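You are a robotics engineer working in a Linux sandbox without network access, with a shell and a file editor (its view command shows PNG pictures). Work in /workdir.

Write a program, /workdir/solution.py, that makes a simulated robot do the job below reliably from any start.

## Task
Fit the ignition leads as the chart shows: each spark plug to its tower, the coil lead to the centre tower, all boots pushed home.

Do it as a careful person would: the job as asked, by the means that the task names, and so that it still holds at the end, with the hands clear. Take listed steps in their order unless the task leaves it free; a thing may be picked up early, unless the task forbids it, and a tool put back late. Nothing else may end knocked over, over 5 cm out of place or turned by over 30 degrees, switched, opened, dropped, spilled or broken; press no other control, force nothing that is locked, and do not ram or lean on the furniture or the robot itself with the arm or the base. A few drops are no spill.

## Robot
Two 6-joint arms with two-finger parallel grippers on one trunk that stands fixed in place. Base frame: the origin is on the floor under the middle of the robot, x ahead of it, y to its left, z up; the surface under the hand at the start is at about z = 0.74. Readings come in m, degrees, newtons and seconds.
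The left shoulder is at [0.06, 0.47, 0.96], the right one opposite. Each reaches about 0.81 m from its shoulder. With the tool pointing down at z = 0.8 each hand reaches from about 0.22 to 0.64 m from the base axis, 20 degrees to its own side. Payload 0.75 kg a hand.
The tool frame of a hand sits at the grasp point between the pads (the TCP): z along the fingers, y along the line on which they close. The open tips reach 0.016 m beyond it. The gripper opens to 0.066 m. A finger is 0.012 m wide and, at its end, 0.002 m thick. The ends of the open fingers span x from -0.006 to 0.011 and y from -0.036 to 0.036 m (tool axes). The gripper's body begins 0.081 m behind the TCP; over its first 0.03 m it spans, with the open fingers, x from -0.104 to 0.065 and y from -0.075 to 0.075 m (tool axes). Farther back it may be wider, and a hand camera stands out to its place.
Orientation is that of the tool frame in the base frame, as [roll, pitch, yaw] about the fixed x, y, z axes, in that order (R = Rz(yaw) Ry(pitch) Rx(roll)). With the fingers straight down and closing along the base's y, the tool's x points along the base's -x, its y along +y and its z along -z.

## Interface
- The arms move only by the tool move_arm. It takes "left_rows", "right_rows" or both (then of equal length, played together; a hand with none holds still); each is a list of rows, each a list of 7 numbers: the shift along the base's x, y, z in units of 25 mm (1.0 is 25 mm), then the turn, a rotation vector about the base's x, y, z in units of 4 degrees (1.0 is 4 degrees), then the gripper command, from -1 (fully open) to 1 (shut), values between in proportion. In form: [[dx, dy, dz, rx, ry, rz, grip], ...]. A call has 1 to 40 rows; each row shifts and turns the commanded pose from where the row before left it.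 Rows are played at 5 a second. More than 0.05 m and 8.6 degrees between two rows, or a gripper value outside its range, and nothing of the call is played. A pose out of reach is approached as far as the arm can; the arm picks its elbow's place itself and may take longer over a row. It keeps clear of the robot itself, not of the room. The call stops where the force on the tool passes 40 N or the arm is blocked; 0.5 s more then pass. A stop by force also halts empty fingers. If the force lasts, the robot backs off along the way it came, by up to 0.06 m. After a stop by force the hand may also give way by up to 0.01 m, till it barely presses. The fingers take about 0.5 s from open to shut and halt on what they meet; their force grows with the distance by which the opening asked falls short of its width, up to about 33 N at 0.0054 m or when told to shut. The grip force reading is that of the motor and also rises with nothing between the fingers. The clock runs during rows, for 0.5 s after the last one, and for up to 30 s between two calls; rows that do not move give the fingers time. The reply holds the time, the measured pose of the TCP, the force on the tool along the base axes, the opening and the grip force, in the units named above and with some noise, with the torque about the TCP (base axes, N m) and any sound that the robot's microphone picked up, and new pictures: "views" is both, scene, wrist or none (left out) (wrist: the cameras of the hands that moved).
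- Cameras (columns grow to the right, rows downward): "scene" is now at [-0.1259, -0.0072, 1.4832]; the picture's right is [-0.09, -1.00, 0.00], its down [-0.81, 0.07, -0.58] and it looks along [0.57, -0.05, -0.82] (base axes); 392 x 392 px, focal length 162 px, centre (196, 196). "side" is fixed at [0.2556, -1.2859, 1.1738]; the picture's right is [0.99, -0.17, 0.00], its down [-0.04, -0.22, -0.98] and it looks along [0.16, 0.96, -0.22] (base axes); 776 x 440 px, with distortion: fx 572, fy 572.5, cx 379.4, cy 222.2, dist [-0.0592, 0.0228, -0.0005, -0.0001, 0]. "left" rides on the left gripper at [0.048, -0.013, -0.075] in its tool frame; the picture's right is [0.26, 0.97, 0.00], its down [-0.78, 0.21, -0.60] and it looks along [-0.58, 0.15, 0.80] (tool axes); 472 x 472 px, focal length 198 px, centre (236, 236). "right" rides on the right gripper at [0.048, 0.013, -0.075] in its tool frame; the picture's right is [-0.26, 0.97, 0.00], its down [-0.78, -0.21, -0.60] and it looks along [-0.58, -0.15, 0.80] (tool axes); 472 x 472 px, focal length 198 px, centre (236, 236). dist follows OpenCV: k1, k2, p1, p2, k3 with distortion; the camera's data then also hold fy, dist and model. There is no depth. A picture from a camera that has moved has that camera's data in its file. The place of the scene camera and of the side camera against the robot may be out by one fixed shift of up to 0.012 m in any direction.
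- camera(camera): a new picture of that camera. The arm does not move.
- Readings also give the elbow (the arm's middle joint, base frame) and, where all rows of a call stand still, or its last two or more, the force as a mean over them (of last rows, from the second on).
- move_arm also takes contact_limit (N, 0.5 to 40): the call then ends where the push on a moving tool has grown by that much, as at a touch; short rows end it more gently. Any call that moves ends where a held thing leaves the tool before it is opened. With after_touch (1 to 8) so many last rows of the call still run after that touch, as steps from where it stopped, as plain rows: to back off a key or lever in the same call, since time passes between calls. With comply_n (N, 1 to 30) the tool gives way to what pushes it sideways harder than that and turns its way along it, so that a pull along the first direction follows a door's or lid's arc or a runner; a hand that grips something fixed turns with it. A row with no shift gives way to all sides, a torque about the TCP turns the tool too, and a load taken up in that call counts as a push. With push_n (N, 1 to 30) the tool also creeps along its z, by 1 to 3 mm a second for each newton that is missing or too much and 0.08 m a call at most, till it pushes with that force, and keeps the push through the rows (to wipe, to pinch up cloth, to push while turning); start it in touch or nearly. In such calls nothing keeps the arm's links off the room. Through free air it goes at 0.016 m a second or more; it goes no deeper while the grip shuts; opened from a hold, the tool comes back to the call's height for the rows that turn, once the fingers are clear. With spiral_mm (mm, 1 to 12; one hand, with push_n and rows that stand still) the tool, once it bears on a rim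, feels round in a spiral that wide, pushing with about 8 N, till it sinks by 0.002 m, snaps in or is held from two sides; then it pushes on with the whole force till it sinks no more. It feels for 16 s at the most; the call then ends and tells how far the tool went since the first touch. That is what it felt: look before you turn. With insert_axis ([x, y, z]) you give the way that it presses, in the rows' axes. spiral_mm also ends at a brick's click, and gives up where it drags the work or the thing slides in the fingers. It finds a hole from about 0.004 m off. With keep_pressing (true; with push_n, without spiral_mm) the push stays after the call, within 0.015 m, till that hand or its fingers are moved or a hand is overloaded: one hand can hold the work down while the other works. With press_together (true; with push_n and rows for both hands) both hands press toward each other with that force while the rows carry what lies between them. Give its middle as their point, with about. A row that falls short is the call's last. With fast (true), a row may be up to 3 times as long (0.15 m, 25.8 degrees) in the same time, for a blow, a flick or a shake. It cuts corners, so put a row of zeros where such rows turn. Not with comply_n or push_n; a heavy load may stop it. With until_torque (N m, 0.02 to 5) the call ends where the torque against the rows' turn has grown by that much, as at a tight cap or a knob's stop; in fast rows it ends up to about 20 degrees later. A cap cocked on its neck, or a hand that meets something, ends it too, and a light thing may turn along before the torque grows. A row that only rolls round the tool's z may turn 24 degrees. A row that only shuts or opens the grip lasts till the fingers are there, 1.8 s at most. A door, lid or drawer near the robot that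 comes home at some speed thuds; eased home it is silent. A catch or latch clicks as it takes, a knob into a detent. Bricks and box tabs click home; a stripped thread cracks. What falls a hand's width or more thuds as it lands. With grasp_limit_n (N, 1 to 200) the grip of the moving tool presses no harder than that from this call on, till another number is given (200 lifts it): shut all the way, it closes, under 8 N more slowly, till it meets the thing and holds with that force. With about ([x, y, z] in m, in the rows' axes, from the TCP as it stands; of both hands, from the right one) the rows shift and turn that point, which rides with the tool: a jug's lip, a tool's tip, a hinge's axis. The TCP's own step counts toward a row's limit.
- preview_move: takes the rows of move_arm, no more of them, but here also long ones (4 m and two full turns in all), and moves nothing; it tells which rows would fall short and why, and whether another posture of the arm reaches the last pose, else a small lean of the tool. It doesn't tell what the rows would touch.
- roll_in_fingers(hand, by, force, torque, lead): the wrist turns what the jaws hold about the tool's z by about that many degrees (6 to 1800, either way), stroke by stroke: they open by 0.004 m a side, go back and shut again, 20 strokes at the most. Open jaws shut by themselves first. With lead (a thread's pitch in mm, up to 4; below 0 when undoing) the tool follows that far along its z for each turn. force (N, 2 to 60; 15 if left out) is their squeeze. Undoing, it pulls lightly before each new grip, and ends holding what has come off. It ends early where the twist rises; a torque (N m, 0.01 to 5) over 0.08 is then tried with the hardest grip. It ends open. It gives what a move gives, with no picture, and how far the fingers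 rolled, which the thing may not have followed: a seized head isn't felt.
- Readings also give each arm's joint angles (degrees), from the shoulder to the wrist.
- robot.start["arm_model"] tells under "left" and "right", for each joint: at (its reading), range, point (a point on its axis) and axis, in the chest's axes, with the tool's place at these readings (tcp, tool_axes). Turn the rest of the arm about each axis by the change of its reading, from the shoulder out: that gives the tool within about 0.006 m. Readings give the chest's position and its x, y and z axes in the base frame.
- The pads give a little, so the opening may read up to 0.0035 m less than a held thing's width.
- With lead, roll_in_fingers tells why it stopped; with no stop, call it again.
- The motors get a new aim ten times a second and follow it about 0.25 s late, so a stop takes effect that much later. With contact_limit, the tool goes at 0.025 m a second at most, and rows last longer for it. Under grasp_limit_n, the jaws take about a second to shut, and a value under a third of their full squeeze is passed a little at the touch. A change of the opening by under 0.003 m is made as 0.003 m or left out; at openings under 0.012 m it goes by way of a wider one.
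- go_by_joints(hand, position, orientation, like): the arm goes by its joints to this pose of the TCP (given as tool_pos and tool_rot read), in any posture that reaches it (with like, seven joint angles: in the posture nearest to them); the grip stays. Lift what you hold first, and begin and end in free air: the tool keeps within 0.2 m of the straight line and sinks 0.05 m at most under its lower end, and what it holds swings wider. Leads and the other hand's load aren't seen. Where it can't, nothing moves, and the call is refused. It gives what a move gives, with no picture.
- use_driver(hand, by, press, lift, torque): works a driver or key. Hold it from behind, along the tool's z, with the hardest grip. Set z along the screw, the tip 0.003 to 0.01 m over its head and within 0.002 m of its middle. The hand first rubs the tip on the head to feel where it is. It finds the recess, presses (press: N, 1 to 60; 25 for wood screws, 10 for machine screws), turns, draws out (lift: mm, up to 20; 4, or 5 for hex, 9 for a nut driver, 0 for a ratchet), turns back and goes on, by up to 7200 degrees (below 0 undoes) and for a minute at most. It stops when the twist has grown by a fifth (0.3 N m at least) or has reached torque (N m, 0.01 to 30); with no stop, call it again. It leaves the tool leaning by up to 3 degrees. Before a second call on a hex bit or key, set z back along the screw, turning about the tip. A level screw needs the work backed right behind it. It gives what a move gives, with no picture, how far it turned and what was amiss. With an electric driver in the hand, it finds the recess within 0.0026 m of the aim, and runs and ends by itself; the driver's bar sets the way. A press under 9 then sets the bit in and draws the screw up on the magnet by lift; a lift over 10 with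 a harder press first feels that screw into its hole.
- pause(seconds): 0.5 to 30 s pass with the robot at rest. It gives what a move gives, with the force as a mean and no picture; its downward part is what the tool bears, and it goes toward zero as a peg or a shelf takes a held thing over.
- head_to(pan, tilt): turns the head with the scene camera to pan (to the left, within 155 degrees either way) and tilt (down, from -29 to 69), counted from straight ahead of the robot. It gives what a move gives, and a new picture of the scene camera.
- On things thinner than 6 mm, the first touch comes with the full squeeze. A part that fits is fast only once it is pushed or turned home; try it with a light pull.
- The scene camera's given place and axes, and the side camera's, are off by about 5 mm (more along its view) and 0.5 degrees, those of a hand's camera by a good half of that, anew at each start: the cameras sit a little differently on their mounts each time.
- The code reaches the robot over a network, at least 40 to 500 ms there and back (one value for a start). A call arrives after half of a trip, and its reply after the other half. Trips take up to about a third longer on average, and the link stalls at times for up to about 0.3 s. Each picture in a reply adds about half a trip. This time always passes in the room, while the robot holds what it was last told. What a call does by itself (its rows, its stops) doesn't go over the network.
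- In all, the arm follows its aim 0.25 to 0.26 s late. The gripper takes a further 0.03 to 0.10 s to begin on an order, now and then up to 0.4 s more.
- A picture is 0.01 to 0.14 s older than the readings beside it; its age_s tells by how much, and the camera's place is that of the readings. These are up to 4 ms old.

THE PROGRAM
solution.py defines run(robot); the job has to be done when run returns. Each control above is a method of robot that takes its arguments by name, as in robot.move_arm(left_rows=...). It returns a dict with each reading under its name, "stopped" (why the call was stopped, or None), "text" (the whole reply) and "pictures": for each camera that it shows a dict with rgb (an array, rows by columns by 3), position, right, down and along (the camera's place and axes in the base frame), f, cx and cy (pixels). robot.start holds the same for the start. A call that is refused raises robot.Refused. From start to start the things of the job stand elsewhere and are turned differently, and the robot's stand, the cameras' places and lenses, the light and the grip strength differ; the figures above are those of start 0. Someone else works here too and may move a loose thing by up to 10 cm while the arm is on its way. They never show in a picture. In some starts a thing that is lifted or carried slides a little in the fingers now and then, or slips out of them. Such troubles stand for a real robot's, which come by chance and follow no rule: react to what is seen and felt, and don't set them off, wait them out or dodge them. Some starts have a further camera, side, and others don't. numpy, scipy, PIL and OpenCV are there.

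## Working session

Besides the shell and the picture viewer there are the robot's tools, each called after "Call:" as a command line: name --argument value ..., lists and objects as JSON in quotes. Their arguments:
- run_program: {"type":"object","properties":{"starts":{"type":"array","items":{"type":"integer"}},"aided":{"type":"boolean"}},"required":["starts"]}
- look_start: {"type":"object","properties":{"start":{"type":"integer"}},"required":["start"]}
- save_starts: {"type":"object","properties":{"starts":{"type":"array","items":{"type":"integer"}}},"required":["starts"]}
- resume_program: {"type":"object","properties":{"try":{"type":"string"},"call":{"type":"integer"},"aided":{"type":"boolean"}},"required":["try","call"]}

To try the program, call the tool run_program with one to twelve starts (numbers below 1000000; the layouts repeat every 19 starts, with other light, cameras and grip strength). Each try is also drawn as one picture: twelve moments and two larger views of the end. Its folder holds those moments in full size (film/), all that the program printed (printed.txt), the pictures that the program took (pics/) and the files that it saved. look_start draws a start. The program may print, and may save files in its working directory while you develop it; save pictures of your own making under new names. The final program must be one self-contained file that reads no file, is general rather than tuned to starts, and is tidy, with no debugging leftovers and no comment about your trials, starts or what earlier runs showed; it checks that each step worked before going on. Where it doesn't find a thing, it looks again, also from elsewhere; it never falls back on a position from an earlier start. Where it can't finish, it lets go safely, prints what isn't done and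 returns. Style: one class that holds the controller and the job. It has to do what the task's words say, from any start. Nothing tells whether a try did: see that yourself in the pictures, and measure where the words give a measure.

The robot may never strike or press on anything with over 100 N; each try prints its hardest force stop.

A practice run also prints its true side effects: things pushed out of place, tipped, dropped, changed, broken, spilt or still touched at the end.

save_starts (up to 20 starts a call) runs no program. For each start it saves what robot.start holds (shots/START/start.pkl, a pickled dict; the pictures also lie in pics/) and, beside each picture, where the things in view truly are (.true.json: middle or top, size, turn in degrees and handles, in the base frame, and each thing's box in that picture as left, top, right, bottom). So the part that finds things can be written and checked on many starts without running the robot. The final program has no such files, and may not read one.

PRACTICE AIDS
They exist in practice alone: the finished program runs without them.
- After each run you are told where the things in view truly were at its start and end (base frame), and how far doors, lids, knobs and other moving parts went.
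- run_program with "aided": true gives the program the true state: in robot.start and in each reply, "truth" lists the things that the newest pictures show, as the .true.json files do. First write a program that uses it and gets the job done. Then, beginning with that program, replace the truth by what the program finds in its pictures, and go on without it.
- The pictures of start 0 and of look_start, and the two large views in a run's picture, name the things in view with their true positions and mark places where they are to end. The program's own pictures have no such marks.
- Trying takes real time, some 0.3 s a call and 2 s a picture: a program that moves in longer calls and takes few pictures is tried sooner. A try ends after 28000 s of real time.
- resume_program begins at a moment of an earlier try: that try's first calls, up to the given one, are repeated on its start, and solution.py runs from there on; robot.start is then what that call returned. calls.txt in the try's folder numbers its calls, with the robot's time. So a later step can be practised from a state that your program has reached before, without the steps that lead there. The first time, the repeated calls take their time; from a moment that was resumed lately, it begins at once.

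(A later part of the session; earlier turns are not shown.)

```bash
cd /workdir && cat src/g_plan.py && cat dev/dbg.py && cat dev/x4.py && cat dev/lg.sh && cat dev/build.sh
```

```text
# ---------------------------------------------------------------------------------------------- planning

def heading_of(direction):
    return np.degrees(np.arctan2(direction[1], direction[0]))


def wrapped(degrees):
    return (degrees + 180) % 360 - 180


def backed(pose, distance):
    return pose[0] - distance * pose[1][:, 2], pose[1]


def raised(pose, height):
    """The pose, brought up to a height unless it is above it."""
    return np.r_[pose[0][:2], max(pose[0][2], height)], pose[1]


def in_tool(part, pose):
    """A part in the frame of a tool whose pads have shut on it, and so have set it straight between them."""
    tip, axis = (part.tip - pose[0]) @ pose[1], part.axis @ pose[1]
    return part_at(part.kind, tip * [1, 0, 1], axis * [1, 0, 1])


def in_room(held, pose):
    return part_at(held.kind, pose[0] + pose[1] @ held.tip, pose[1] @ held.axis)


def tool_for(held, tip, axis, roll=0.0):
    """The pose of the tool that gives a held part a place and an axis, rolled about this axis from upright."""
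    across = Y * -np.sign(held.axis[0])
    R = turn(axis, roll) @ frame_along(axis) @ np.array([held.axis, across, np.cross(held.axis, across)])
    return tip - R @ held.tip, R


def obstacle(points, thickness, weight):
    """Rows of x, y, z, the radius of what is there, and how much it matters to touch it."""
    return np.column_stack([points, np.full(len(points), thickness), np.full(len(points), weight)])


def gripper_gap(points, opening):
    """How far points in the tool's frame are from the gripper."""
    x, y, z = points[:, 0], np.abs(points[:, 1]) - opening / 2, points[:, 2]
    least_x, most_x, least_y, most_y = (np.interp(-z, -FINGER[:, 0], side) for side in FINGER.T[1:])
    beyond = np.maximum([least_x - x, least_y - y, FINGER[-1, 0] - z], [x - most_x, y - most_y, z - FINGER[0, 0]])
    fingers = norm(np.maximum(beyond, 0), axis=0) + np.minimum(beyond.max(0), 0)
    return np.minimum(fingers, clearance(map(box, GRIPPER), points))


def crowding(poses, opening, obstacles):
    """The cost of the gripper's worst brush with an obstacle in any of the poses."""
    worst = 0.0
    for place, R in poses:
        local = (obstacles[:, :3] - place) @ R
        near = (np.abs(local - [-0.025, 0, -0.1]) < [0.11, 0.095, 0.135]).all(1)
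        gaps = gripper_gap(local[near], opening) - obstacles[near, 3]
        worst = max(worst, (obstacles[near, 4] * np.clip(1 - gaps / 0.006, 0, 3) ** 2).max(initial=0))
    return worst


def posture(arm, pose):
    """The joint angles with the elbow up that give a pose, or None where the arm cannot take it at ease."""
    toward = heading_of(pose[0] - arm.points[0])
    twist = wrapped(toward - heading_of(np.cross(pose[1][:, 1], Z)))
    q = inverse(arm, pose, np.radians([-arm.side * toward, 40, 60, 0, 80, -arm.side * twist]))
    return q if q is not None and norm(forward(arm, q)[3][4] - arm.points[1]) < WRIST_REACH else None


def within_reach(arm, pose):
    """The pose, drawn toward the shoulder as far as the arm needs."""
    for share in np.arange(0, 0.4, 0.03):
        drawn = pose[0] + share * (arm.points[1] - pose[0]) * [1, 1, 0], pose[1]
        if posture(arm, drawn) is not None:
            return drawn
    return pose


def cheapest(arm, options, obstacles):
    """Of options with a cost, poses and an opening, the one that costs least with its crowding; None if all are bad.

    An option costs more for each time that the arm has failed with one like it.
    """
    best, least, obstacles = None, MOST_COST, np.vstack(obstacles)
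    for option in sorted(options, key=lambda option: option.cost):
        if option.cost >= least:
            break
        place, R = option.poses[0]
        cost = option.cost + sum(norm(place - failed[0]) < 0.012 and norm(R - failed[1]) < 0.2 for failed in arm.failed)
        first = crowding(option.poses[:1], option.opening, obstacles)
        if cost + first < least:
            cost += max(first, crowding(option.poses[1:], option.opening, obstacles))
            if cost < least and all(posture(arm, pose) is not None for pose in option.poses[::2] + option.poses[-1:]):
                best, least = option, cost
    if best:
        best.cost = least
    return best


def way_out(rig, pose, front):
    """Poses from a grasp back along the fingers, then toward the robot as far as front, and up."""
    place, R = backed(pose, HOVER)
    clear = raised((np.r_[min(place[0], front), place[1:]], R), rig.head[2] + 0.07)
    return [pose, backed(pose, HOVER / 2), (place, R), between((place, R), clear, 0.5)] + [
        raised(clear, height) for height in np.linspace(clear[0][2], rig.head[2] + 0.2, 4)]


def grasp_pose(rig, part, grasp):
    """The tool's pose for a grasp of a part, as deep as the bench allows, and how far the tips reach past its axis."""
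    R, point = frame_along(part.axis) @ grasp.lean, part.tip - GRASP_DEPTH[part.kind] * part.axis
    tips = np.array([(x - 0.003, side * (grasp.opening / 2 + 0.002), 0) for x in FINGER[0, 1:3] for side in (1, -1)])
    room = clearance([rig.bench], point + tips @ R.T).min() + (0.001 if part.kind == "cable" else -0.001)
    bite = min(0.008, room / max(-R[2, 2], 0.3))
    return (point - R @ [0.003, 0, FINGER[0, 0] - bite], R), bite


def grasps_of(rig, arm, part, slant_costs, skews, outward, front):
    """The ways to take a part: with the fingers at a slant to its axis, skewed across it and rolled about it.

    The wrist must be able to turn it outward by the short way.
    """
    toward, off = heading_of(part.tip - arm.points[0]), wrapped(heading_of(part.axis) - heading_of(outward))
    for slant, skew, roll in product(slant_costs, skews, (0, -8, 8, -16, 16)):
        askew, twist = np.radians(abs((skew + 90) % 180 - 90)), toward - wrapped(heading_of(outward) + skew)
        grasp = Record(part=part, lean=leaning(skew, 90 - slant, roll),
                       opening=(2 * radius(part) + 0.012 * np.sin(askew)) / np.cos(askew) + 0.013)
        pose, bite = grasp_pose(rig, part, grasp)
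        cost = slant_costs[slant] + 2.5 * askew + 0.7 * (abs(skew) > 90) + abs(roll) / 30 + 1.5 * ramp(bite, 0.007, 0.002)
        if bite > 0.002 and abs(twist - off) < 168 and abs(twist) < (175 if abs(skew) < 15 else 160):
            yield Record(**vars(grasp), cost=cost, poses=way_out(rig, pose, front))


def held_at(kind, slant):
    """A boot in the tool's frame, as it is held with the fingers at a slant to its axis."""
    axis = turn(Y, -slant) @ Z
    return part_at(kind, [0.003, 0, FINGER[0, 0] - 0.007] + GRASP_DEPTH[kind] * axis, axis)


def pushing_pose(held, socket, depth, roll):
    """The tool's pose when the held boot's mouth is a depth past the tip of a plug or tower."""
    return tool_for(held, socket.tip - depth * socket.axis, -socket.axis, roll)


def pushes_of(rig, held, socket):
    """The ways to push a held boot home: with the gripper rolled to either side about it."""
    for roll in range(-45, 76, 5):
        home, wait = (pushing_pose(held, socket, depth, roll) for depth in (HOME_DEPTH[held.kind], -0.025))
        yield Record(roll=roll, cost=abs(roll) / 100, opening=2 * radius(held) + 0.002,
                     poses=[home, backed(home, HOVER / 2), backed(home, HOVER), wait, raised(wait, wait[0][2] + 0.05)])


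def from_coil(lead):
    return any(end.kind == "coil" for end in lead.ends.values())


def outward(lead, kind):
    """The way that a loose boot should point: from there it is turned to its socket with no twist in the cable."""
    return unit(Y - X) if from_coil(lead) else Y * SIDE[HAND_FOR[kind]]


def is_fitted(lead):
    return len(lead.ends) == 2 and all(end.fixed for end in lead.ends.values())


def lead_obstacles(lead):
    """A lead as obstacles. The cable of one that is fitted stands clear of the bench, and gives way."""
    cable = np.vstack([lead.course, (lead.course[1:] + lead.course[:-1]) / 2])
    return np.vstack([obstacle(cable, CABLE_RADIUS, 0.15 if is_fitted(lead) else 2)]
                     + [obstacle(core(end), radius(end), 6 if end.fixed else 3) for end in lead.ends.values()])


def free_spot(rig, boot, across, above, below):
    """A place for a boot's middle before the rig, near a given y, clear of other leads and not across those above."""
    now, left = middle(boot), across - rig.head[1]
    spots = box_points((rig.edge + 0.025, left - 0.045, radius(boot)), (-0.068, left + 0.046, radius(boot) + 0.001), 0.005)
    spots = rig.head + spots.reshape(-1, 3) @ rig.frame.T
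    costs = 6 * np.abs(spots[:, 0] - now[0]) + 15 * np.abs(spots[:, 1] - across)
    for lead, crossing_cost in [(lead, 2) for lead in above] + [(lead, 0.2) for lead in below]:
        others, points = lead_obstacles(lead), spine(lead)
        offsets = np.abs(spots[:, None] - others[:, :3]) - [0, 0.025, 0]
        gaps = norm(np.maximum(offsets, 0), axis=-1) - others[:, 3] - radius(boot)
        costs += (others[:, 4] * ramp(gaps, 0.016, 0) ** 2).max(1)
        ys, xs = points[np.argsort(points[:, 1])].T[1::-1]
        costs += crossing_cost * ((spots[:, 0] > np.interp(spots[:, 1], ys, xs)) != (now[0] > np.interp(now[1], ys, xs)))
    return spots[costs.argmin()]


import pickle, time, traceback, builtins
np.set_printoptions(precision=4, suppress=True, linewidth=170)
_out = None
def log(*a):
    global _out
    if _out is None: _out = open('log.txt', 'w')
    builtins.print(*a, file=_out, flush=True)
def mm(v): return '[' + ' '.join(f'{x*1000:.1f}' for x in np.ravel(v)) + ']'
def cm(v): return '[' + ' '.join(f'{x*1000:.0f}' for x in np.ravel(v)) + ']'
def print(*a): log('PRINT', *a); builtins.print(*[str(x)[:90] for x in a])
def bdesc(b): return f"{b.kind[0]}{cm(middle(b) if b.kind != 'cable' else b.tip)}h{heading_of(b.axis):.0f}e{np.degrees(np.arcsin(b.axis[2])):.0f}" + ('F' if b.fixed else f"s{getattr(b, 'sureness', 0):.2f}")
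class Dbg(LeadFitter):
    def __init__(s, robot):
        s.shots = []; s.data = dict(stocks=[], moves=[], films=[]); s.tag = ''; s.verbose = False
        super().__init__(robot)
    def L(s, *a): log(f"{s.reading['t']:6.1f}", *a)
    def note(s, r):
        super().note(r)
        t = r.get('text', '')
        extra = [l for l in t.split('\n') if not any(l.startswith(k) for k in ('stops so far', 't:', 'left_', 'right_', 'left joints', 'right joints', 'chest', 'head pan', 'truth', 'picture', 'Picture'))]
        if any(extra) or r.get('stopped'): s.L('   [reply]', r.get('stopped'), [e[:160] for e in extra if e])
        return r
    def look(s, *hands):
        V = super().look(*hands)
        for v in V:
            v.n = len(s.shots); v.t = s.reading.get('t'); v.truth = s.reading.get('truth'); v.tag = s.tag; v.held = s.arms[v.hand].held
            s.shots.append({k: getattr(v, k) for k in 'hand postures q opening rgb f centre read_place read_axes place axes tool n t truth tag held'.split()})
        return V
    def follow(s, paths, *a, **k):
        super().follow(paths, *a, **k)
        for h in paths:
            arm = s.arms[h]; g = forward(arm, arm.goal + arm.errors[:6])[:2]; p, R = s.pose(h)
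            s.data['moves'].append((s.reading['t'], h, s.tag, arm.q.copy(), arm.command, s.reading[h + '_force'], s.reading[h + '_moment'], s.opening(h), arm.bias.copy()))
            if s.verbose: s.L('     ', s.tag, h[0], 'at', cm(p), 'err', mm(p - g[0]), np.degrees(spin_between(g[1], R)).round(1), 'F', np.round(s.reading[h + '_force']), 'op', s.opening(h))
    def film(s, tag):
        s.data['films'].append((s.reading['t'], tag, s.robot.camera(camera='scene')['pictures']['scene']['rgb']))
    def staged(name, verbose=False):
        def f(s, *a, **k):
            old = s.tag, s.verbose; s.tag, s.verbose = name, verbose
            try: return getattr(LeadFitter, name)(s, *a, **k)
            finally: s.tag, s.verbose = old
        return f
    for _n in ('survey', 'travel'): locals()[_n] = staged(_n)
    for _n in ('lift_lead', 'release', 'put_down'): locals()[_n] = staged(_n, True)
    def take_stock(s, *a, **k):
        t = time.process_time(); Dbg.staged('take_stock')(s, *a, **k)
        s.L('STOCK', len(s.data['stocks']), f'cpu {time.process_time()-t:.0f}s views', s.views[0].n, '-', s.views[-1].n)
        for l in s.leads: log('        ', f'{l.doubt:3.0f}', *map(bdesc, l.ends.values()))
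        s.data['stocks'].append(([v.n for v in s.views], [dict(course=l.course, doubt=l.doubt, ends={k: vars(e) for k, e in l.ends.items()}) for l in s.leads]))
    def pick(s, grasps):
        for h, g in grasps.items():
            R = g.poses[0][1]; s.L('PICK', h, bdesc(g.part), f'cost {g.cost:.1f} slant {angle(R[:,2], g.part.axis):.0f} head {heading_of(np.cross(R[:,1],Z)):.0f} roll {np.degrees(np.arcsin(R[2,1])):.0f} front {g.poses[-1][0][0]:.3f}')
        try: Dbg.staged('pick', True)(s, grasps)
        finally:
            for h in grasps:
                H = s.arms[h].held
                if H: s.L('   held', h, mm(H.tip - GRASP_DEPTH[H.kind] * H.axis), f'slant {angle(H.axis, Z):.0f}', s.opening(h))
            s.tag = 'picked'; s.look(*grasps)
    def drag(s, lead, kind, grasp, spot):
        s.L('DRAG', bdesc(lead.ends[kind]), '->', cm(spot)); Dbg.staged('drag', True)(s, lead, kind, grasp, spot)
    def fit(s, job, *a):
        s.L('FIT', job.name); Dbg.staged('fit', True)(s, job, *a)
    def push_home(s, job, kind, roll):
        s.L('PUSH', kind, roll); s.film('push')
        try: Dbg.staged('push_home', True)(s, job, kind, roll)
        finally: s.tag = 'pushed'; s.look(HAND_FOR[kind])
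    def lean(s, hand, pose, force=np.zeros(3)):
        try: super().lean(hand, pose, force)
        finally:
            so = s.socket; fr = frame_along(-so.axis); b = s.held_part(hand)
            s.L('      lean', f'{norm(force):.0f}N', 'mouth', mm((b.tip - so.tip) @ fr), 'F', (np.array(s.reading[hand + '_force']) @ fr).round(0), 'op', s.opening(hand))
    def press(s, hand, socket, roll, most):
        s.socket = socket; H = s.arms[hand].held; d0 = s.depth(hand, socket)
        r = super().press(hand, socket, roll, most)
        s.L('   PRESS', hand, 'held', mm(H.tip - GRASP_DEPTH[H.kind] * H.axis), f'slant {angle(H.axis, Z):.0f} most {most} from {d0*1000:.1f} to {s.depth(hand, socket)*1000:.1f} stuck', r and round(r * 1000, 1), 'snapped', s.snapped); return r
    def tug(s):
        a = norm(s.span())
        try: super().tug()
        finally: s.L('   TUG', f'{a*1000:.0f} -> {norm(s.span())*1000:.0f}', *(np.round(s.reading[h + '_force']) for h in HANDS))
    def plan_fitting_grasp(s, lead, kind, socket):
        g = super().plan_fitting_grasp(lead, kind, socket); s.L('   plan', bdesc(lead.ends[kind]), g and round(g.cost, 1)); return g
    def dump(s):
        pickle.dump(dict(views=s.shots, arms={h: vars(a) for h, a in s.arms.items()}, table=s.table, data=s.data,
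                         rig=getattr(s, 'rig', None), jobs=getattr(s, 'jobs', None), start={k: v for k, v in s.robot.start.items() if k != 'pictures'}), open('dump.pkl', 'wb'))
def run(robot):
    s = Dbg(robot)
    try: experiment(s)
    except Exception: log(traceback.format_exc()); builtins.print(traceback.format_exc()[-400:])
    finally: s.dump()
def experiment(s):
    s.run()
#!/bin/bash
# compact log: lg.sh RUN [from] [to]
grep -v '^ *[0-9.]*       ' /workdir/runs/*$1/log.txt | grep -v 'heard: snap' | awk -v a=${2:-0} -v b=${3:-99999} '{if ($1+0>0 && $1 ~ /^[0-9]+\.[0-9]$/) t=$1+0; if (t>=a && t<=b) print}' | tr -s ' ' | cut -c1-${W:-135}
#!/bin/bash
# build.sh [experiment file]: dev build with logging; without an argument the final build
cd /workdir
cat src/*.py > dev/prog.py
if [ -n "$1" ]; then cat dev/prog.py dev/dbg.py dev/$1 > solution.py; else cp dev/prog.py solution.py; fi
python3 -m py_compile solution.py && rm -rf __pycache__
```

```bash
cd /workdir && cat src/d_parts.py src/e_cables.py
```

```text
def part_at(kind, tip, axis, fixed=False, width=1.0):
    """A round part: its tip or mouth, the axis that points out of it, and the width to which it is squeezed."""
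    return Record(kind=kind, tip=np.asarray(tip, float), axis=unit(axis), fixed=fixed, width=width)


def likeness(kind, colour):
    """How much colours look like a kind of thing, from zero to one."""
    red, green, blue = np.moveaxis(colour, -1, 0)
    strength, hue = (red - blue) / (red + blue + 0.1), (green - blue) / np.maximum(red - blue, 0.05)
    if kind == "red":
        return ramp(strength, 0.15, 0.3) * ramp(hue, 0.22, 0.12)
    if kind == "cable":
        return ramp(strength, 0.14, 0.27) * ramp(hue, 0.2, 0.3)
    if kind == "black":
        return ramp(np.abs(strength), 0.2, 0.12) * ramp(green, 0.65, 0.5)
    return ramp(np.abs(strength), 0.25, 0.15) * ramp(green, 0.6, 0.9)


def surface(part, count=32):
    """Rings of points round a part, from its tip."""
    depths, radii = SHAPES[part.kind].T[..., None]
    around = np.arange(count) * 2 * np.pi / count
    across = np.minimum(radii, part.width / 2) * np.cos(around)
    rings = np.stack(np.broadcast_arrays(-depths, across, radii * np.sin(around)), -1)
    return rings.reshape(-1, 3) @ frame_along(part.axis).T


def outline(view, part):
    """Points on a part's outline in a view, from its tip, and the outward directions in the picture."""
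    points = surface(part)
    pixels = project(view, part.tip + points)
    if np.abs(pixels).max() > 2000:
        return np.zeros((0, 3)), np.zeros((0, 2))
    hull = cv2.convexHull(pixels.astype(np.float32), returnPoints=False)[:, 0]
    hull = np.r_[hull, hull[0]]
    steps = np.diff(pixels[hull], axis=0)
    run = np.r_[0, np.cumsum(norm(steps, axis=1))]
    stations = np.arange(0.5, run[-1], max(2.0, run[-1] / 100))
    edge = np.stack([np.interp(stations, run, column) for column in points[hull].T], -1)
    outward = unit(steps[np.searchsorted(run, stations) - 1] @ [[0, -1], [1, 0]])
    if part.kind == "plug":
        depth = -edge @ part.axis
        sides = (depth > 0.007) & (depth < 0.027)
        edge, outward = edge[sides], outward[sides]
        toward = unit(view.place - part.tip)
        if toward @ part.axis > 0:
            shoulder = -0.006 * part.axis + 0.0032 * unit(toward - (toward @ part.axis) * part.axis)
            forward_way = unit(np.diff(project(view, part.tip + shoulder + np.outer([0, 0.001], part.axis)), axis=0))
            edge, outward = np.vstack([edge, [shoulder] * 3]), np.vstack([outward, *[forward_way] * 3])
    return edge, outward


def find_edges(view, part, reach):
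    """For the free points of a part's outline: the points, outward directions, nearest edges and their strengths."""
    points, outward = outline(view, part)
    pixels = project(view, part.tip + points)
    free = sample(view.free, pixels) > 0.99
    points, outward, pixels = points[free], outward[free], pixels[free]
    reach = np.clip(reach * view.f / norm(part.tip - view.place), 1.5, 14)
    offsets = np.arange(-int(2 * reach) - 4, int(2 * reach) + 5) / 2
    across = pixels[:, None] + offsets[:, None] * outward[:, None]
    colours, visible = sample(view.colour, across), sample(view.free, across)
    like = likeness(part.kind, colours)
    contrast = norm(colours[:, 5:-3] - colours[:, 3:-5], axis=-1) * visible[:, :-8] * visible[:, 8:]
    if part.kind == "plug":
        contrast *= colours[:, 5:-3, 2] < colours[:, 3:-5, 2]
    fitting = like[:, :-8] * (1 - (0.3 if part.kind == "plug" else 0.8) * like[:, 8:])
    offsets = offsets[4:-4]
    best = (np.minimum(contrast, 0.3 + 0.2 * contrast) * fitting * (1 - 0.5 * (offsets / reach) ** 2)).argmax(1)
    rows = np.arange(len(points))
    near = np.exp(-0.5 * ((offsets - offsets[best, None]) / 0.8) ** 2) * contrast ** 2 + 1e-9
    found = (near * offsets).sum(1) / near.sum(1)
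    return points, outward, pixels + found[:, None] * outward, ramp((contrast * fitting)[rows, best], 0.02, 0.1)


def fit_parts(views, parts, reaches, spread=(0.01, 20), belief=None):
    """Shifts and turns parts as one body onto their outlines in the views, searching by the given reaches.

    The spread (in m and degrees) and the belief, a function of the parts that should be zero, hold them where
    the pictures don't. Gives the parts, each with the share of its outline that was found and its number of points.
    """
    first, pivot = parts, np.mean([part.tip - 0.02 * part.axis for part in parts], 0)
    scale, total = np.repeat([spread[0], np.radians(spread[1])], 3), np.zeros(6)

    def moved(change):
        R = spin(change[3:])
        return [part_at(part.kind, pivot + change[:3] + R @ (part.tip - pivot), R @ part.axis, width=part.width)
                for part in first]

    for reach in reaches:
        edges = [(view, k, *find_edges(view, part, reach)) for view in views for k, part in enumerate(parts)]
        back = spin(total[3:])

        def gaps(change):
            now, R = moved(change), spin(change[3:]) @ back.T
            return [((project(view, now[k].tip + points @ R.T) - found) * outward).sum(1)
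                    for view, k, points, outward, found, _ in edges]

        weights = np.concatenate([edge[5] for edge in edges])
        leeway = np.concatenate([np.full(len(edge[5]), 0.4 + 0.15 * reach * edge[0].f / norm(pivot - edge[0].place))
                                 for edge in edges])

        def misses(change):
            gap = np.concatenate(gaps(change)) / leeway
            return np.r_[np.sign(gap) * np.sqrt(weights * np.log1p(gap ** 2)), change / scale,
                         belief(*moved(change)) if belief else []]

        total = least_squares(misses, total, x_scale=scale, max_nfev=6).x
        parts = moved(total)
    for k, part in enumerate(parts):
        hits = np.concatenate([edge[5] * (np.abs(gap) < 1.2) for edge, gap in zip(edges, gaps(total)) if edge[1] == k])
        part.seen, part.found = len(hits), hits.sum() / max(len(hits), 1)
    return parts


def radius(part):
    return SHAPES[part.kind][0, 1]


def rear(boot):
    """Where the cable leaves a boot."""
    return boot.tip - SHAPES[boot.kind][-1, 0] * boot.axis


def middle(boot):
    return boot.tip - SHAPES[boot.kind][1, 0] / 2 * boot.axis


def core(boot):
    return boot.tip - np.outer(np.linspace(0.003, SHAPES[boot.kind][1, 0], 6), boot.axis)


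def boot_solid(boot):
    return rod(boot.tip, rear(boot) + 0.005 * boot.axis, radius(boot))


def evidence(views, rig, kind):
    """Weighed images of how much each pixel looks like a kind of thing, where nothing known looks like it too."""
    for view in views:
        if kind not in view.evidence:
            like = likeness(kind, view.colour)
            if kind == "cable":
                like = 0.4 * like + 0.6 * cv2.GaussianBlur(like, (0, 0), 1.5)
            else:
                like = cv2.morphologyEx(like, cv2.MORPH_CLOSE, disc(9))
            alike = rig.dark + [rig.stand] if kind == "black" else rig.cap
            view.evidence[kind] = weighed(like, view.free * clear_of(view, alike))
    return [view.evidence[kind] for view in views]


def even_directions(count):
    heights = (np.arange(count) + 0.5) / count * 2 - 1
    around = np.arange(count) * np.pi * (3 - np.sqrt(5))
    return np.column_stack([np.sqrt(1 - heights ** 2) * np.cos(around), np.sqrt(1 - heights ** 2) * np.sin(around),
                            heights])


def find_boots(views, rig, kind, low, high):
    """The boots of a kind within a box, the surest first."""
    step, grid = 0.005, box_points(low, high, 0.005)
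    body, cable = (agreement(views, evidence(views, rig, name), grid, doubt=0.3) for name in (kind, "cable"))
    seeds = (ndimage.uniform_filter(body, 2) > 0.6) & (ndimage.maximum_filter(cable, 21) > 0.5)
    seeds = grid[seeds][np.argsort(-body[seeds])[:20000]]
    seeds = seeds[clearance([rig.bench, rig.stand] + rig.dark + rig.cap, seeds) > 0.005]
    axes, straight, length = even_directions(200).astype(np.float32), *SHAPES[kind][1:, 0]

    def along(volume, *depths):
        shifts = np.subtract(straight / 2, depths)[:, None, None, None] * axes
        cells = np.clip(np.round((seeds[:, None] + shifts - low) / step).astype(np.int32), 0, np.array(body.shape) - 1)
        return volume[cells[..., 0], cells[..., 1], cells[..., 2]].mean(0)

    cable = ndimage.maximum_filter(cable, 2)
    score = (along(body, 0.004, straight / 2, straight, length - 0.005) - 0.15 * np.abs(axes[:, 2])
             + 0.7 * along(cable, length + 0.006, length + 0.016) - 0.5 * along(body, -0.008, length + 0.01))
    guesses, boots = [], []
    while len(seeds) and score.max() > 0.8 and len(guesses) < 16:
        seed, axis = np.unravel_index(score.argmax(), score.shape)
        guess = part_at(kind, seeds[seed] + straight / 2 * axes[axis], axes[axis])
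        guesses.append(refit(views, rig, guess, (0.008, 0.005, 0.003, 0.002)))
        score[norm(seeds - seeds[seed], axis=1) < 0.012] = 0
        if guesses[-1].sureness > 0.7:
            score[clearance([boot_solid(guesses[-1])], seeds) < 0.003] = 0
    for boot in sorted(guesses, key=lambda boot: -boot.sureness):
        if boot.sureness > 0.5 and clearance(map(boot_solid, boots), core(boot)).min() > 0.003:
            boots.append(boot)
    return boots


def refit(views, rig, guess, reaches):
    """A boot fitted from a guess, with how surely its outline, its colour and the cable behind it bear it out."""
    boot = fit_parts(views, [guess], reaches)[0]
    body = agreement(views, evidence(views, rig, boot.kind), core(boot), doubt=0.2).mean()
    cable = agreement(views, evidence(views, rig, "cable"), rear(boot) - np.outer([0.005, 0.01], boot.axis), doubt=0.2)
    boot.sureness = float(min(boot.found, body, cable.mean() + 0.3))
    return boot


def refit_held(view, held):
    """A boot between the pads, in the tool's frame, fitted to the picture of that hand's camera."""
    place, R = view.tool
    from_tool = Record(**{**vars(view), "place": (view.place - place) @ R, "axes": R.T @ view.axes})
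    squeezed = part_at(held.kind, held.tip, held.axis, width=view.opening + 0.001)
    return fit_parts([from_tool], [squeezed], (0.008, 0.005, 0.003, 0.002), (0.0012, 2.5),
                     lambda boot: [boot.tip[1] / 0.0003, boot.axis[1] / 0.01])[0]


def first_in_cells(points, size, most):
    """The numbers of the first points that fall in cells of a size, up to so many."""
    return np.sort(np.unique(np.round(points / size).astype(int) @ [1, 1000, 1000000], return_index=True)[1])[:most]


def trace(views, rig, end, taken):
    """The likeliest courses of the cable from an end, step by step as far as the middle of a plug lead.

    Other cables run through the points that are taken. Each course has its last direction and its cost over the best.
    """
    images, taken = evidence(views, rig, "cable"), cKDTree(np.vstack([np.zeros((1, 3)), *taken]))
    bends, stages = np.vstack([np.zeros(3), 0.17 * even_directions(14), 0.45 * even_directions(14)]), []
    courses, ways, scores = rear(end)[None, None], -end.axis[None], np.zeros(1)
    for _ in range(25):
        onward = unit(ways[:, None] + bends)
        points = courses[:, -1, None] + LEAD_LENGTH / 50 * onward
        gains = (np.log(0.1 + agreement(views, images, points, doubt=0.3, guess=0.3))
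                 - 2.5 * ((onward - ways[:, None]) ** 2).sum(-1) - 2 * (clearance([rig.bench], points) < 0.001)
                 - 0.4 * ramp(taken.query(points, distance_upper_bound=0.008)[0], 0.007, 0.004))
        points, totals = points.reshape(-1, 3), (scores[:, None] + gains).ravel()
        order = np.argsort(-totals)
        kept = order[np.union1d(first_in_cells(points[order], 0.003, 250), first_in_cells(points[order], 0.012, 150))]
        courses = np.concatenate([courses[kept // len(bends)], points[kept, None]], 1)
        ways, scores = onward.reshape(-1, 3)[kept], totals[kept]
        stages.append(Record(courses=courses, ways=ways, costs=scores[0] - scores))
    return stages


def meet(first, second):
    """The best course that runs out along one trace and back along another, and its cost."""
    gaps = second.courses[:, -1] - first.courses[:, -1, None]
    along = (gaps * first.ways[:, None]).sum(-1)
    costs = (first.costs[:, None] + second.costs + 5 * (1 + first.ways @ second.ways.T)
             + ((gaps ** 2).sum(-1) - along ** 2) / 0.005 ** 2 + (along / 0.01) ** 2)
    i, j = np.unravel_index(costs.argmin(), costs.shape)
    return np.vstack([first.courses[i], second.courses[j, -2::-1]]), costs[i, j]


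def join_ends(views, rig, blacks, reds, known):
    """The leads, each with its cable's course from black to red, and those of its two ends that are seen.

    The numbers of the ends that are known to be of one lead are given in pairs.
    """
    leads = []
    for _ in range(2):
        from_black, from_red = (
            [trace(views, rig, end, [lead.course for lead in leads if lead.ends.get(kind) is not end]) for end in ends]
            for kind, ends in (("black", blacks), ("red", reds)))
        costs, courses = np.full((len(blacks), len(reds) + len(blacks)), 40.0), {}
        for k, j in product(range(len(blacks)), range(len(reds))):
            steps = round(50 * COIL_LEAD_LENGTH / LEAD_LENGTH) if blacks[k].kind == "coil" else 50
            courses[k, j], costs[k, j] = meet(from_black[k][steps // 2 - 1], from_red[j][(steps - 1) // 2])
            costs[k, j] = -1000 if (k, j) in known else costs[k, j]
        partners = linear_sum_assignment(costs)[1]
        leads = [Record(ends={"black": blacks[k], "red": reds[j]}, course=courses[k, j], doubt=costs[k, j]) if j < len(reds)
                 else Record(ends={"black": blacks[k]}, course=from_black[k][-1].courses[0], doubt=40)
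                 for k, j in enumerate(partners)]
        leads += [Record(ends={"red": red}, course=from_red[j][-1].courses[0, ::-1], doubt=40)
                  for j, red in enumerate(reds) if j not in partners]
    return leads


def spine(lead):
    """Points along a lead's cable and boots."""
    return np.vstack([lead.course] + [core(end) for end in lead.ends.values()])


def lies_over(upper, lower):
    gaps = spine(upper)[:, None] - spine(lower)
    rises = gaps[norm(gaps[..., :2], axis=-1) < 0.008, 2]
    return len(rises) > 0 and rises.mean() > 0.002


def top_down(leads):
    """The leads in the order in which they can be lifted off; of those that are free, the farthest comes first."""
    order, left = [], list(range(len(leads)))
    over = np.array([[lies_over(upper, lower) for lower in leads] for upper in leads])
    while left:
        order.append(min(left, key=lambda k: over[left, k].sum() - leads[k].course[:, 0].mean()))
        left.remove(order[-1])
    return [leads[k] for k in order]
```

```bash
cd /workdir && ls runs && grep -n "PUSH\|PRESS\|lean\|reply" runs/011_start0/log.txt | grep -v "heard: snap" | tr -s ' ' | cut -c1-130 | head -150
```

```text
002_start0
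003_start10
003_start4
004_start4
005_start4
006_start4
007_start11
007_start13
007_start14
007_start16
007_start2
007_start3
007_start5
007_start7
008_start3
009_start0
009_start14
009_start4
009_start7
010_start4
010_start5
010_start7
011_start0
011_start4
011_start5
011_start7
54: 156.0 PUSH red 45
58: 160.0 lean 0N mouth [-3.6 -0.0 -0.1] F [-5. -1. -4.] op 0.0189
59: 160.8 lean 0N mouth [-2.1 0.4 -0.6] F [-5. -1. -5.] op 0.0189
60: 161.5 lean 0N mouth [-0.4 0.7 0.5] F [-5. -2. -6.] op 0.0189
61: 162.3 lean 0N mouth [1.1 0.4 -0.4] F [-5. -2. -5.] op 0.0189
62: 163.0 lean 0N mouth [1.8 0.1 -0.3] F [-7. -3. -4.] op 0.0189
63: 163.8 lean 3N mouth [3.5 -0.3 0.0] F [-8. -2. -2.] op 0.0189
64: 164.6 lean 3N mouth [4.8 -0.3 0.1] F [-9. -3. -3.] op 0.0189
65: 165.3 lean 3N mouth [5.1 -0.2 0.2] F [-10. -2. -3.] op 0.0189
66: 166.2 lean 6N mouth [7.0 -0.3 0.2] F [-11. -2. -5.] op 0.0189
67: 166.9 lean 6N mouth [7.7 -0.2 0.3] F [-13. -3. -4.] op 0.0189
68: 167.7 lean 9N mouth [8.6 -0.3 -0.1] F [-15. -4. -2.] op 0.0189
69: 168.4 lean 12N mouth [9.6 -0.4 0.2] F [-21. -3. -5.] op 0.0189
70: 169.2 lean 15N mouth [11.4 -0.4 0.1] F [-19. -2. -1.] op 0.0189
72: 170.0 lean 15N mouth [13.5 -0.3 0.1] F [-21. -3. -3.] op 0.0189
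73: 170.7 lean 15N mouth [13.6 -0.2 0.1] F [-26. -6. -2.] op 0.0189
74: 171.6 lean 0N mouth [13.1 -0.0 0.1] F [-1. -1. -1.] op 0.0189
75: 171.6 PRESS right held [3.0 0.0 9.4] slant 54 most 18 from -5.7 to 13.1 stuck 7.7 snapped True
77: 179.3 PUSH black 0
81: 183.4 lean 0N mouth [-2.2 0.4 0.1] F [-5. 2. -2.] op 0.0174
82: 184.2 lean 0N mouth [0.1 -0.7 -0.2] F [-5. 2. -1.] op 0.0174
83: 184.9 lean 0N mouth [1.7 -0.5 -0.2] F [-5. 2. -2.] op 0.0174
84: 185.7 lean 0N mouth [3.4 -0.9 -0.4] F [-5. 3. -2.] op 0.0174
85: 186.4 lean 0N mouth [5.2 -0.7 -0.9] F [-5. 2. -2.] op 0.0174
86: 187.2 lean 0N mouth [6.6 -0.0 -0.4] F [-5. 2. -2.] op 0.0174
87: 187.9 lean 0N mouth [8.0 -0.6 -0.7] F [-5. 3. -2.] op 0.0174
88: 188.7 lean 0N mouth [9.2 -0.9 -0.8] F [-6. 3. -1.] op 0.017
89: 189.5 lean 0N mouth [11.6 -0.4 -0.6] F [-5. 2. -1.] op 0.017
90: 190.2 lean 0N mouth [13.3 -0.8 -1.2] F [-7. 3. -1.] op 0.017
91: 191.0 lean 0N mouth [13.8 -0.9 -1.4] F [-10. 5. -2.] op 0.017
92: 191.7 lean 3N mouth [14.4 -0.9 -1.1] F [-11. 3. -0.] op 0.017
93: 192.5 lean 6N mouth [14.9 -1.0 -1.0] F [-15. 3. -2.] op 0.017
94: 193.3 lean 9N mouth [15.7 -1.0 -1.0] F [-19. 5. -1.] op 0.017
95: 194.0 lean 12N mouth [16.2 -0.9 -0.9] F [-18. 2. -0.] op 0.017
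96: 194.8 lean 15N mouth [17.2 -0.9 -1.0] F [-18. 1. -1.] op 0.017
97: 195.5 lean 18N mouth [18.4 -1.1 -0.7] F [-25. 4. -1.] op 0.017
98: 196.3 lean 0N mouth [18.2 -0.9 -0.6] F [-0. -1. 5.] op 0.017
99: 196.3 PRESS left held [1.2 -0.2 11.6] slant 75 most 18 from -5.3 to 18.2 stuck 14.9 snapped False
103: 202.2 lean 0N mouth [21.8 -0.4 -0.6] F [-12. 4. -1.] op 0.0104
104: 203.0 lean 3N mouth [22.6 -0.8 -0.8] F [-13. 4. -2.] op 0.0104
105: 203.8 lean 6N mouth [23.9 -1.1 -0.9] F [-13. 2. 0.] op 0.0104
106: 204.5 lean 6N mouth [24.0 -1.2 -0.7] F [-19. 4. 0.] op 0.0104
107: 205.3 lean 9N mouth [24.2 -1.3 -0.7] F [-21. 6. -0.] op 0.0104
108: 206.1 lean 12N mouth [24.3 -1.4 -0.6] F [-23. 4. -0.] op 0.0104
109: 206.8 lean 15N mouth [24.5 -1.4 -0.6] F [-21. 2. 1.] op 0.0104
110: 207.6 lean 18N mouth [24.9 -1.5 -0.5] F [-24. 2. -0.] op 0.0104
111: 208.3 lean 21N mouth [25.5 -1.6 -0.4] F [-32. 6. -1.] op 0.0104
112: 209.1 lean 24N mouth [25.9 -1.6 -0.3] F [-30. 3. 1.] op 0.0104
113: 209.8 lean 27N mouth [26.6 -1.7 -0.1] F [-38. 5. -2.] op 0.0104
114: 210.6 lean 30N mouth [27.1 -1.6 -0.0] F [-39. 4. -1.] op 0.0104
115: 211.4 lean 0N mouth [26.5 -1.4 0.1] F [-5. 4. 2.] op 0.0104
116: 211.4 PRESS left held [-26.9 0.0 16.2] slant 75 most 30 from 21.5 to 26.5 stuck 24.0 snapped False
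153: 275.4 PUSH red 50
157: 279.3 lean 0N mouth [-2.9 0.5 0.1] F [-5. -1. -4.] op 0.0189
158: 280.1 lean 0N mouth [0.5 0.1 -0.9] F [-5. -1. -5.] op 0.0189
159: 280.8 lean 0N mouth [4.2 0.4 0.3] F [-7. -2. -3.] op 0.0189
160: 281.6 lean 0N mouth [7.3 -0.2 0.6] F [-8. -3. -5.] op 0.0189
161: 282.3 lean 0N mouth [9.8 -0.1 0.6] F [-10. -3. -4.] op 0.0189
162: 283.1 lean 0N mouth [11.3 -0.3 0.5] F [-14. -6. -4.] op 0.0189
163: 283.9 lean 0N mouth [11.7 -0.3 0.6] F [-15. -7. -4.] op 0.0189
164: 284.6 lean 3N mouth [12.9 -0.3 0.4] F [-17. -5. -4.] op 0.0189
165: 285.4 lean 6N mouth [14.4 -0.4 0.5] F [-16. -4. -2.] op 0.0189
167: 286.1 lean 6N mouth [15.9 -0.3 0.8] F [-16. -5. -2.] op 0.0189
168: 286.9 lean 6N mouth [16.5 -0.2 0.9] F [-21. -6. -3.] op 0.0189
169: 287.7 lean 0N mouth [16.3 -0.2 0.9] F [-7. -3. 0.] op 0.0189
170: 287.7 PRESS right held [4.2 0.5 10.8] slant 60 most 18 from -6.3 to 16.3 stuck None snapped True
172: 295.8 PUSH black 0
176: 299.9 lean 0N mouth [-1.8 0.2 -0.5] F [-6. 5. -1.] op 0.0178
177: 300.6 lean 0N mouth [1.3 0.9 -0.8] F [-6. 4. -3.] op 0.0178
178: 301.4 lean 0N mouth [4.0 1.1 -0.3] F [-5. 5. -2.] op 0.0178
179: 302.1 lean 0N mouth [7.0 0.2 -0.4] F [-6. 4. -2.] op 0.0178
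180: 302.9 lean 0N mouth [8.6 -0.4 0.4] F [-9. 6. -1.] op 0.0178
181: 303.7 lean 0N mouth [9.6 -0.5 0.6] F [-9. 6. -1.] op 0.0178
182: 304.4 lean 3N mouth [13.9 -0.4 1.1] F [-8. 3. -2.] op 0.0178
183: 305.2 lean 3N mouth [15.3 -0.5 1.1] F [-12. 7. -1.] op 0.0178
184: 305.9 lean 3N mouth [16.0 -0.8 0.5] F [-15. 6. -1.] op 0.0178
185: 306.7 lean 6N mouth [16.7 -0.8 0.5] F [-10. 1. 1.] op 0.0178
186: 307.5 lean 9N mouth [19.0 -0.7 0.7] F [-13. 2. 0.] op 0.0178
187: 308.2 lean 9N mouth [20.0 -0.9 0.4] F [-17. 4. -1.] op 0.0174
188: 309.0 lean 12N mouth [21.0 -0.7 0.5] F [-21. 6. -0.] op 0.0174
189: 309.7 lean 15N mouth [21.5 -1.0 0.7] F [-24. 5. 2.] op 0.0174
190: 310.5 lean 18N mouth [22.4 -0.7 0.9] F [-27. 4. 0.] op 0.0174
191: 311.2 lean 0N mouth [22.3 -0.6 1.1] F [-3. -0. 5.] op 0.0174
192: 311.2 PRESS left held [2.1 -0.4 12.7] slant 76 most 18 from -4.8 to 22.3 stuck 16.7 snapped False
196: 317.2 lean 0N mouth [22.6 -1.1 3.7] F [-13. 8. 2.] op 0.0092
197: 317.9 lean 3N mouth [22.7 -1.2 3.7] F [-15. 8. 2.] op 0.0092
198: 318.7 lean 6N mouth [22.8 -1.5 3.6] F [-20. 8. 2.] op 0.0092
199: 319.5 lean 9N mouth [22.9 -1.6 3.4] F [-18. 5. 4.] op 0.0092
200: 320.2 lean 12N mouth [23.0 -1.7 3.3] F [-21. 5. 3.] op 0.0092
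201: 321.0 lean 15N mouth [23.1 -1.5 3.3] F [-24. 5. 2.] op 0.0092
202: 321.7 lean 18N mouth [23.5 -1.4 3.4] F [-27. 5. 3.] op 0.0092
203: 322.5 lean 21N mouth [24.1 -1.3 3.8] F [-26. 3. 3.] op 0.0092
204: 323.2 lean 24N mouth [24.7 -1.4 3.9] F [-29. 3. 5.] op 0.0092
205: 324.0 lean 27N mouth [25.5 -1.0 3.9] F [-32. 3. 3.] op 0.0092
206: 324.8 lean 30N mouth [27.1 -0.9 3.2] F [-34. 2. 3.] op 0.0089
207: 325.5 lean 30N mouth [28.6 -0.7 3.8] F [-37. 5. 2.] op 0.0089
209: 326.5 lean 30N mouth [28.7 -0.4 3.7] F [-2. 2. 4.] op 0.0089
211: 327.2 lean 0N mouth [28.6 -1.2 6.6] F [-12. 11. -7.] op 0.0089
212: 327.2 PRESS left held [-27.0 0.5 15.7] slant 76 most 30 from 22.2 to 28.6 stuck 22.8 snapped True
250: 390.1 PUSH red 10
254: 394.1 lean 0N mouth [-3.2 -0.1 1.0] F [-5. -4. -8.] op 0.0189
255: 394.8 lean 0N mouth [-0.3 -0.4 -0.2] F [-5. -5. -6.] op 0.0189
256: 395.6 lean 0N mouth [3.0 -0.0 0.8] F [-5. -6. -8.] op 0.0189
257: 396.4 lean 0N mouth [4.4 -0.5 1.0] F [-7. -6. -8.] op 0.0189
258: 397.1 lean 0N mouth [5.8 -0.2 1.2] F [-9. -7. -7.] op 0.0189
259: 397.9 lean 0N mouth [6.2 -0.3 1.2] F [-11. -7. -8.] op 0.0189
260: 398.6 lean 3N mouth [6.5 -0.5 1.1] F [-8. -2. -1.] op 0.0189
261: 399.4 lean 6N mouth [8.1 -0.3 1.1] F [-11. -4. -2.] op 0.0189
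262: 400.1 lean 6N mouth [9.0 -0.6 1.0] F [-15. -7. -7.] op 0.0189
263: 400.9 lean 9N mouth [9.7 -0.6 1.0] F [-18. -5. -4.] op 0.0189
264: 401.7 lean 12N mouth [10.3 -0.5 1.3] F [-16. -1. 2.] op 0.0189
265: 402.4 lean 15N mouth [11.0 -0.7 1.4] F [-22. -3. -3.] op 0.0189
267: 403.4 lean 18N mouth [14.6 -0.8 1.0] F [-21. -3. -1.] op 0.0189
268: 404.1 lean 15N mouth [15.0 -0.6 0.9] F [-26. -6. -5.] op 0.0189
269: 405.0 lean 0N mouth [14.2 -0.6 0.9] F [ 2. -0. -4.] op 0.0189
270: 405.0 PRESS right held [2.8 0.0 10.6] slant 55 most 18 from -5.8 to 14.2 stuck 9.0 snapped True
272: 412.5 PUSH black 0
276: 416.6 lean 0N mouth [-3.3 0.0 0.7] F [-6. 7. -3.] op 0.017
277: 417.4 lean 0N mouth [0.3 -0.1 -0.4] F [-5. 7. -1.] op 0.017
278: 418.1 lean 0N mouth [3.2 -0.1 0.9] F [-5. 7. -3.] op 0.017
279: 418.9 lean 0N mouth [6.7 0.0 -0.4] F [-6. 7. -2.] op 0.017
280: 419.6 lean 0N mouth [9.6 -1.2 -0.9] F [-6. 7. -3.] op 0.017
281: 420.4 lean 0N mouth [10.6 -1.2 -0.7] F [-10. 10. -2.] op 0.017
282: 421.1 lean 3N mouth [14.3 0.2 -0.3] F [-7. 5. -2.] op 0.017
283: 421.9 lean 3N mouth [16.1 -0.4 -0.2] F [-11. 9. -2.] op 0.017
284: 422.7 lean 3N mouth [16.9 -0.3 -0.2] F [-13. 10. -1.] op 0.017
285: 423.4 lean 6N mouth [18.7 -0.0 -0.3] F [-12. 6. 0.] op 0.017
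286: 424.2 lean 6N mouth [20.6 0.1 -0.3] F [-12. 6. -1.] op 0.017
287: 424.9 lean 6N mouth [22.3 0.0 -0.4] F [-11. 6. -2.] op 0.017
288: 425.7 lean 6N mouth [23.8 -0.2 -0.5] F [-18. 12. -2.] op 0.017
289: 426.4 lean 6N mouth [24.4 -0.3 -0.7] F [-20. 14. -2.] op 0.017
290: 427.2 lean 9N mouth [24.6 -0.4 -0.5] F [-18. 5. 4.] op 0.017
291: 427.9 lean 12N mouth [25.5 -0.3 -0.3] F [-17. 2. 4.] op 0.017
292: 428.7 lean 15N mouth [25.7 -0.4 -0.2] F [-19. 3. 3.] op 0.017
293: 429.4 lean 18N mouth [26.7 -0.2 -0.5] F [-24. 6. 0.] op 0.017
294: 430.2 lean 0N mouth [26.8 0.0 -0.4] F [-3. 7. -7.] op 0.017
295: 430.2 PRESS left held [3.0 -0.1 9.7] slant 55 most 18 from -6.9 to 26.8 stuck 24.4 snapped False
299: 436.7 lean 0N mouth [21.9 -0.8 1.4] F [-7. 6. -1.] op 0.0059
300: 437.4 lean 3N mouth [22.1 -0.7 1.5] F [-10. 4. 0.] op 0.0059
301: 438.2 lean 6N mouth [22.4 -0.8 1.1] F [-11. 2. 2.] op 0.0059
302: 438.9 lean 9N mouth [22.7 -1.0 1.1] F [-19. 7. 1.] op 0.0059
303: 439.7 lean 12N mouth [22.9 -1.0 1.0] F [-19. 4. 1.] op 0.0059
304: 440.4 lean 15N mouth [23.0 -1.1 1.0] F [-20. 3. 2.] op 0.0059
305: 441.2 lean 18N mouth [24.0 -0.5 0.9] F [-23. 3. 2.] op 0.0059
306: 441.9 lean 21N mouth [24.8 -0.5 1.5] F [-22. -1. 2.] op 0.0059
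308: 442.7 lean 24N mouth [27.8 0.9 1.6] F [-30. 6. 1.] op 0.0059
309: 443.5 lean 15N mouth [27.7 -0.6 1.3] F [-27. 9. 1.] op 0.0059
310: 444.2 lean 0N mouth [25.8 0.6 1.2] F [-4. 1. -0.] op 0.0059
311: 444.2 PRESS left held [-22.3 0.1 25.9] slant 55 most 30 from 21.6 to 25.8 stuck 22.4 snapped True
329: 504.5 PUSH red 45
```

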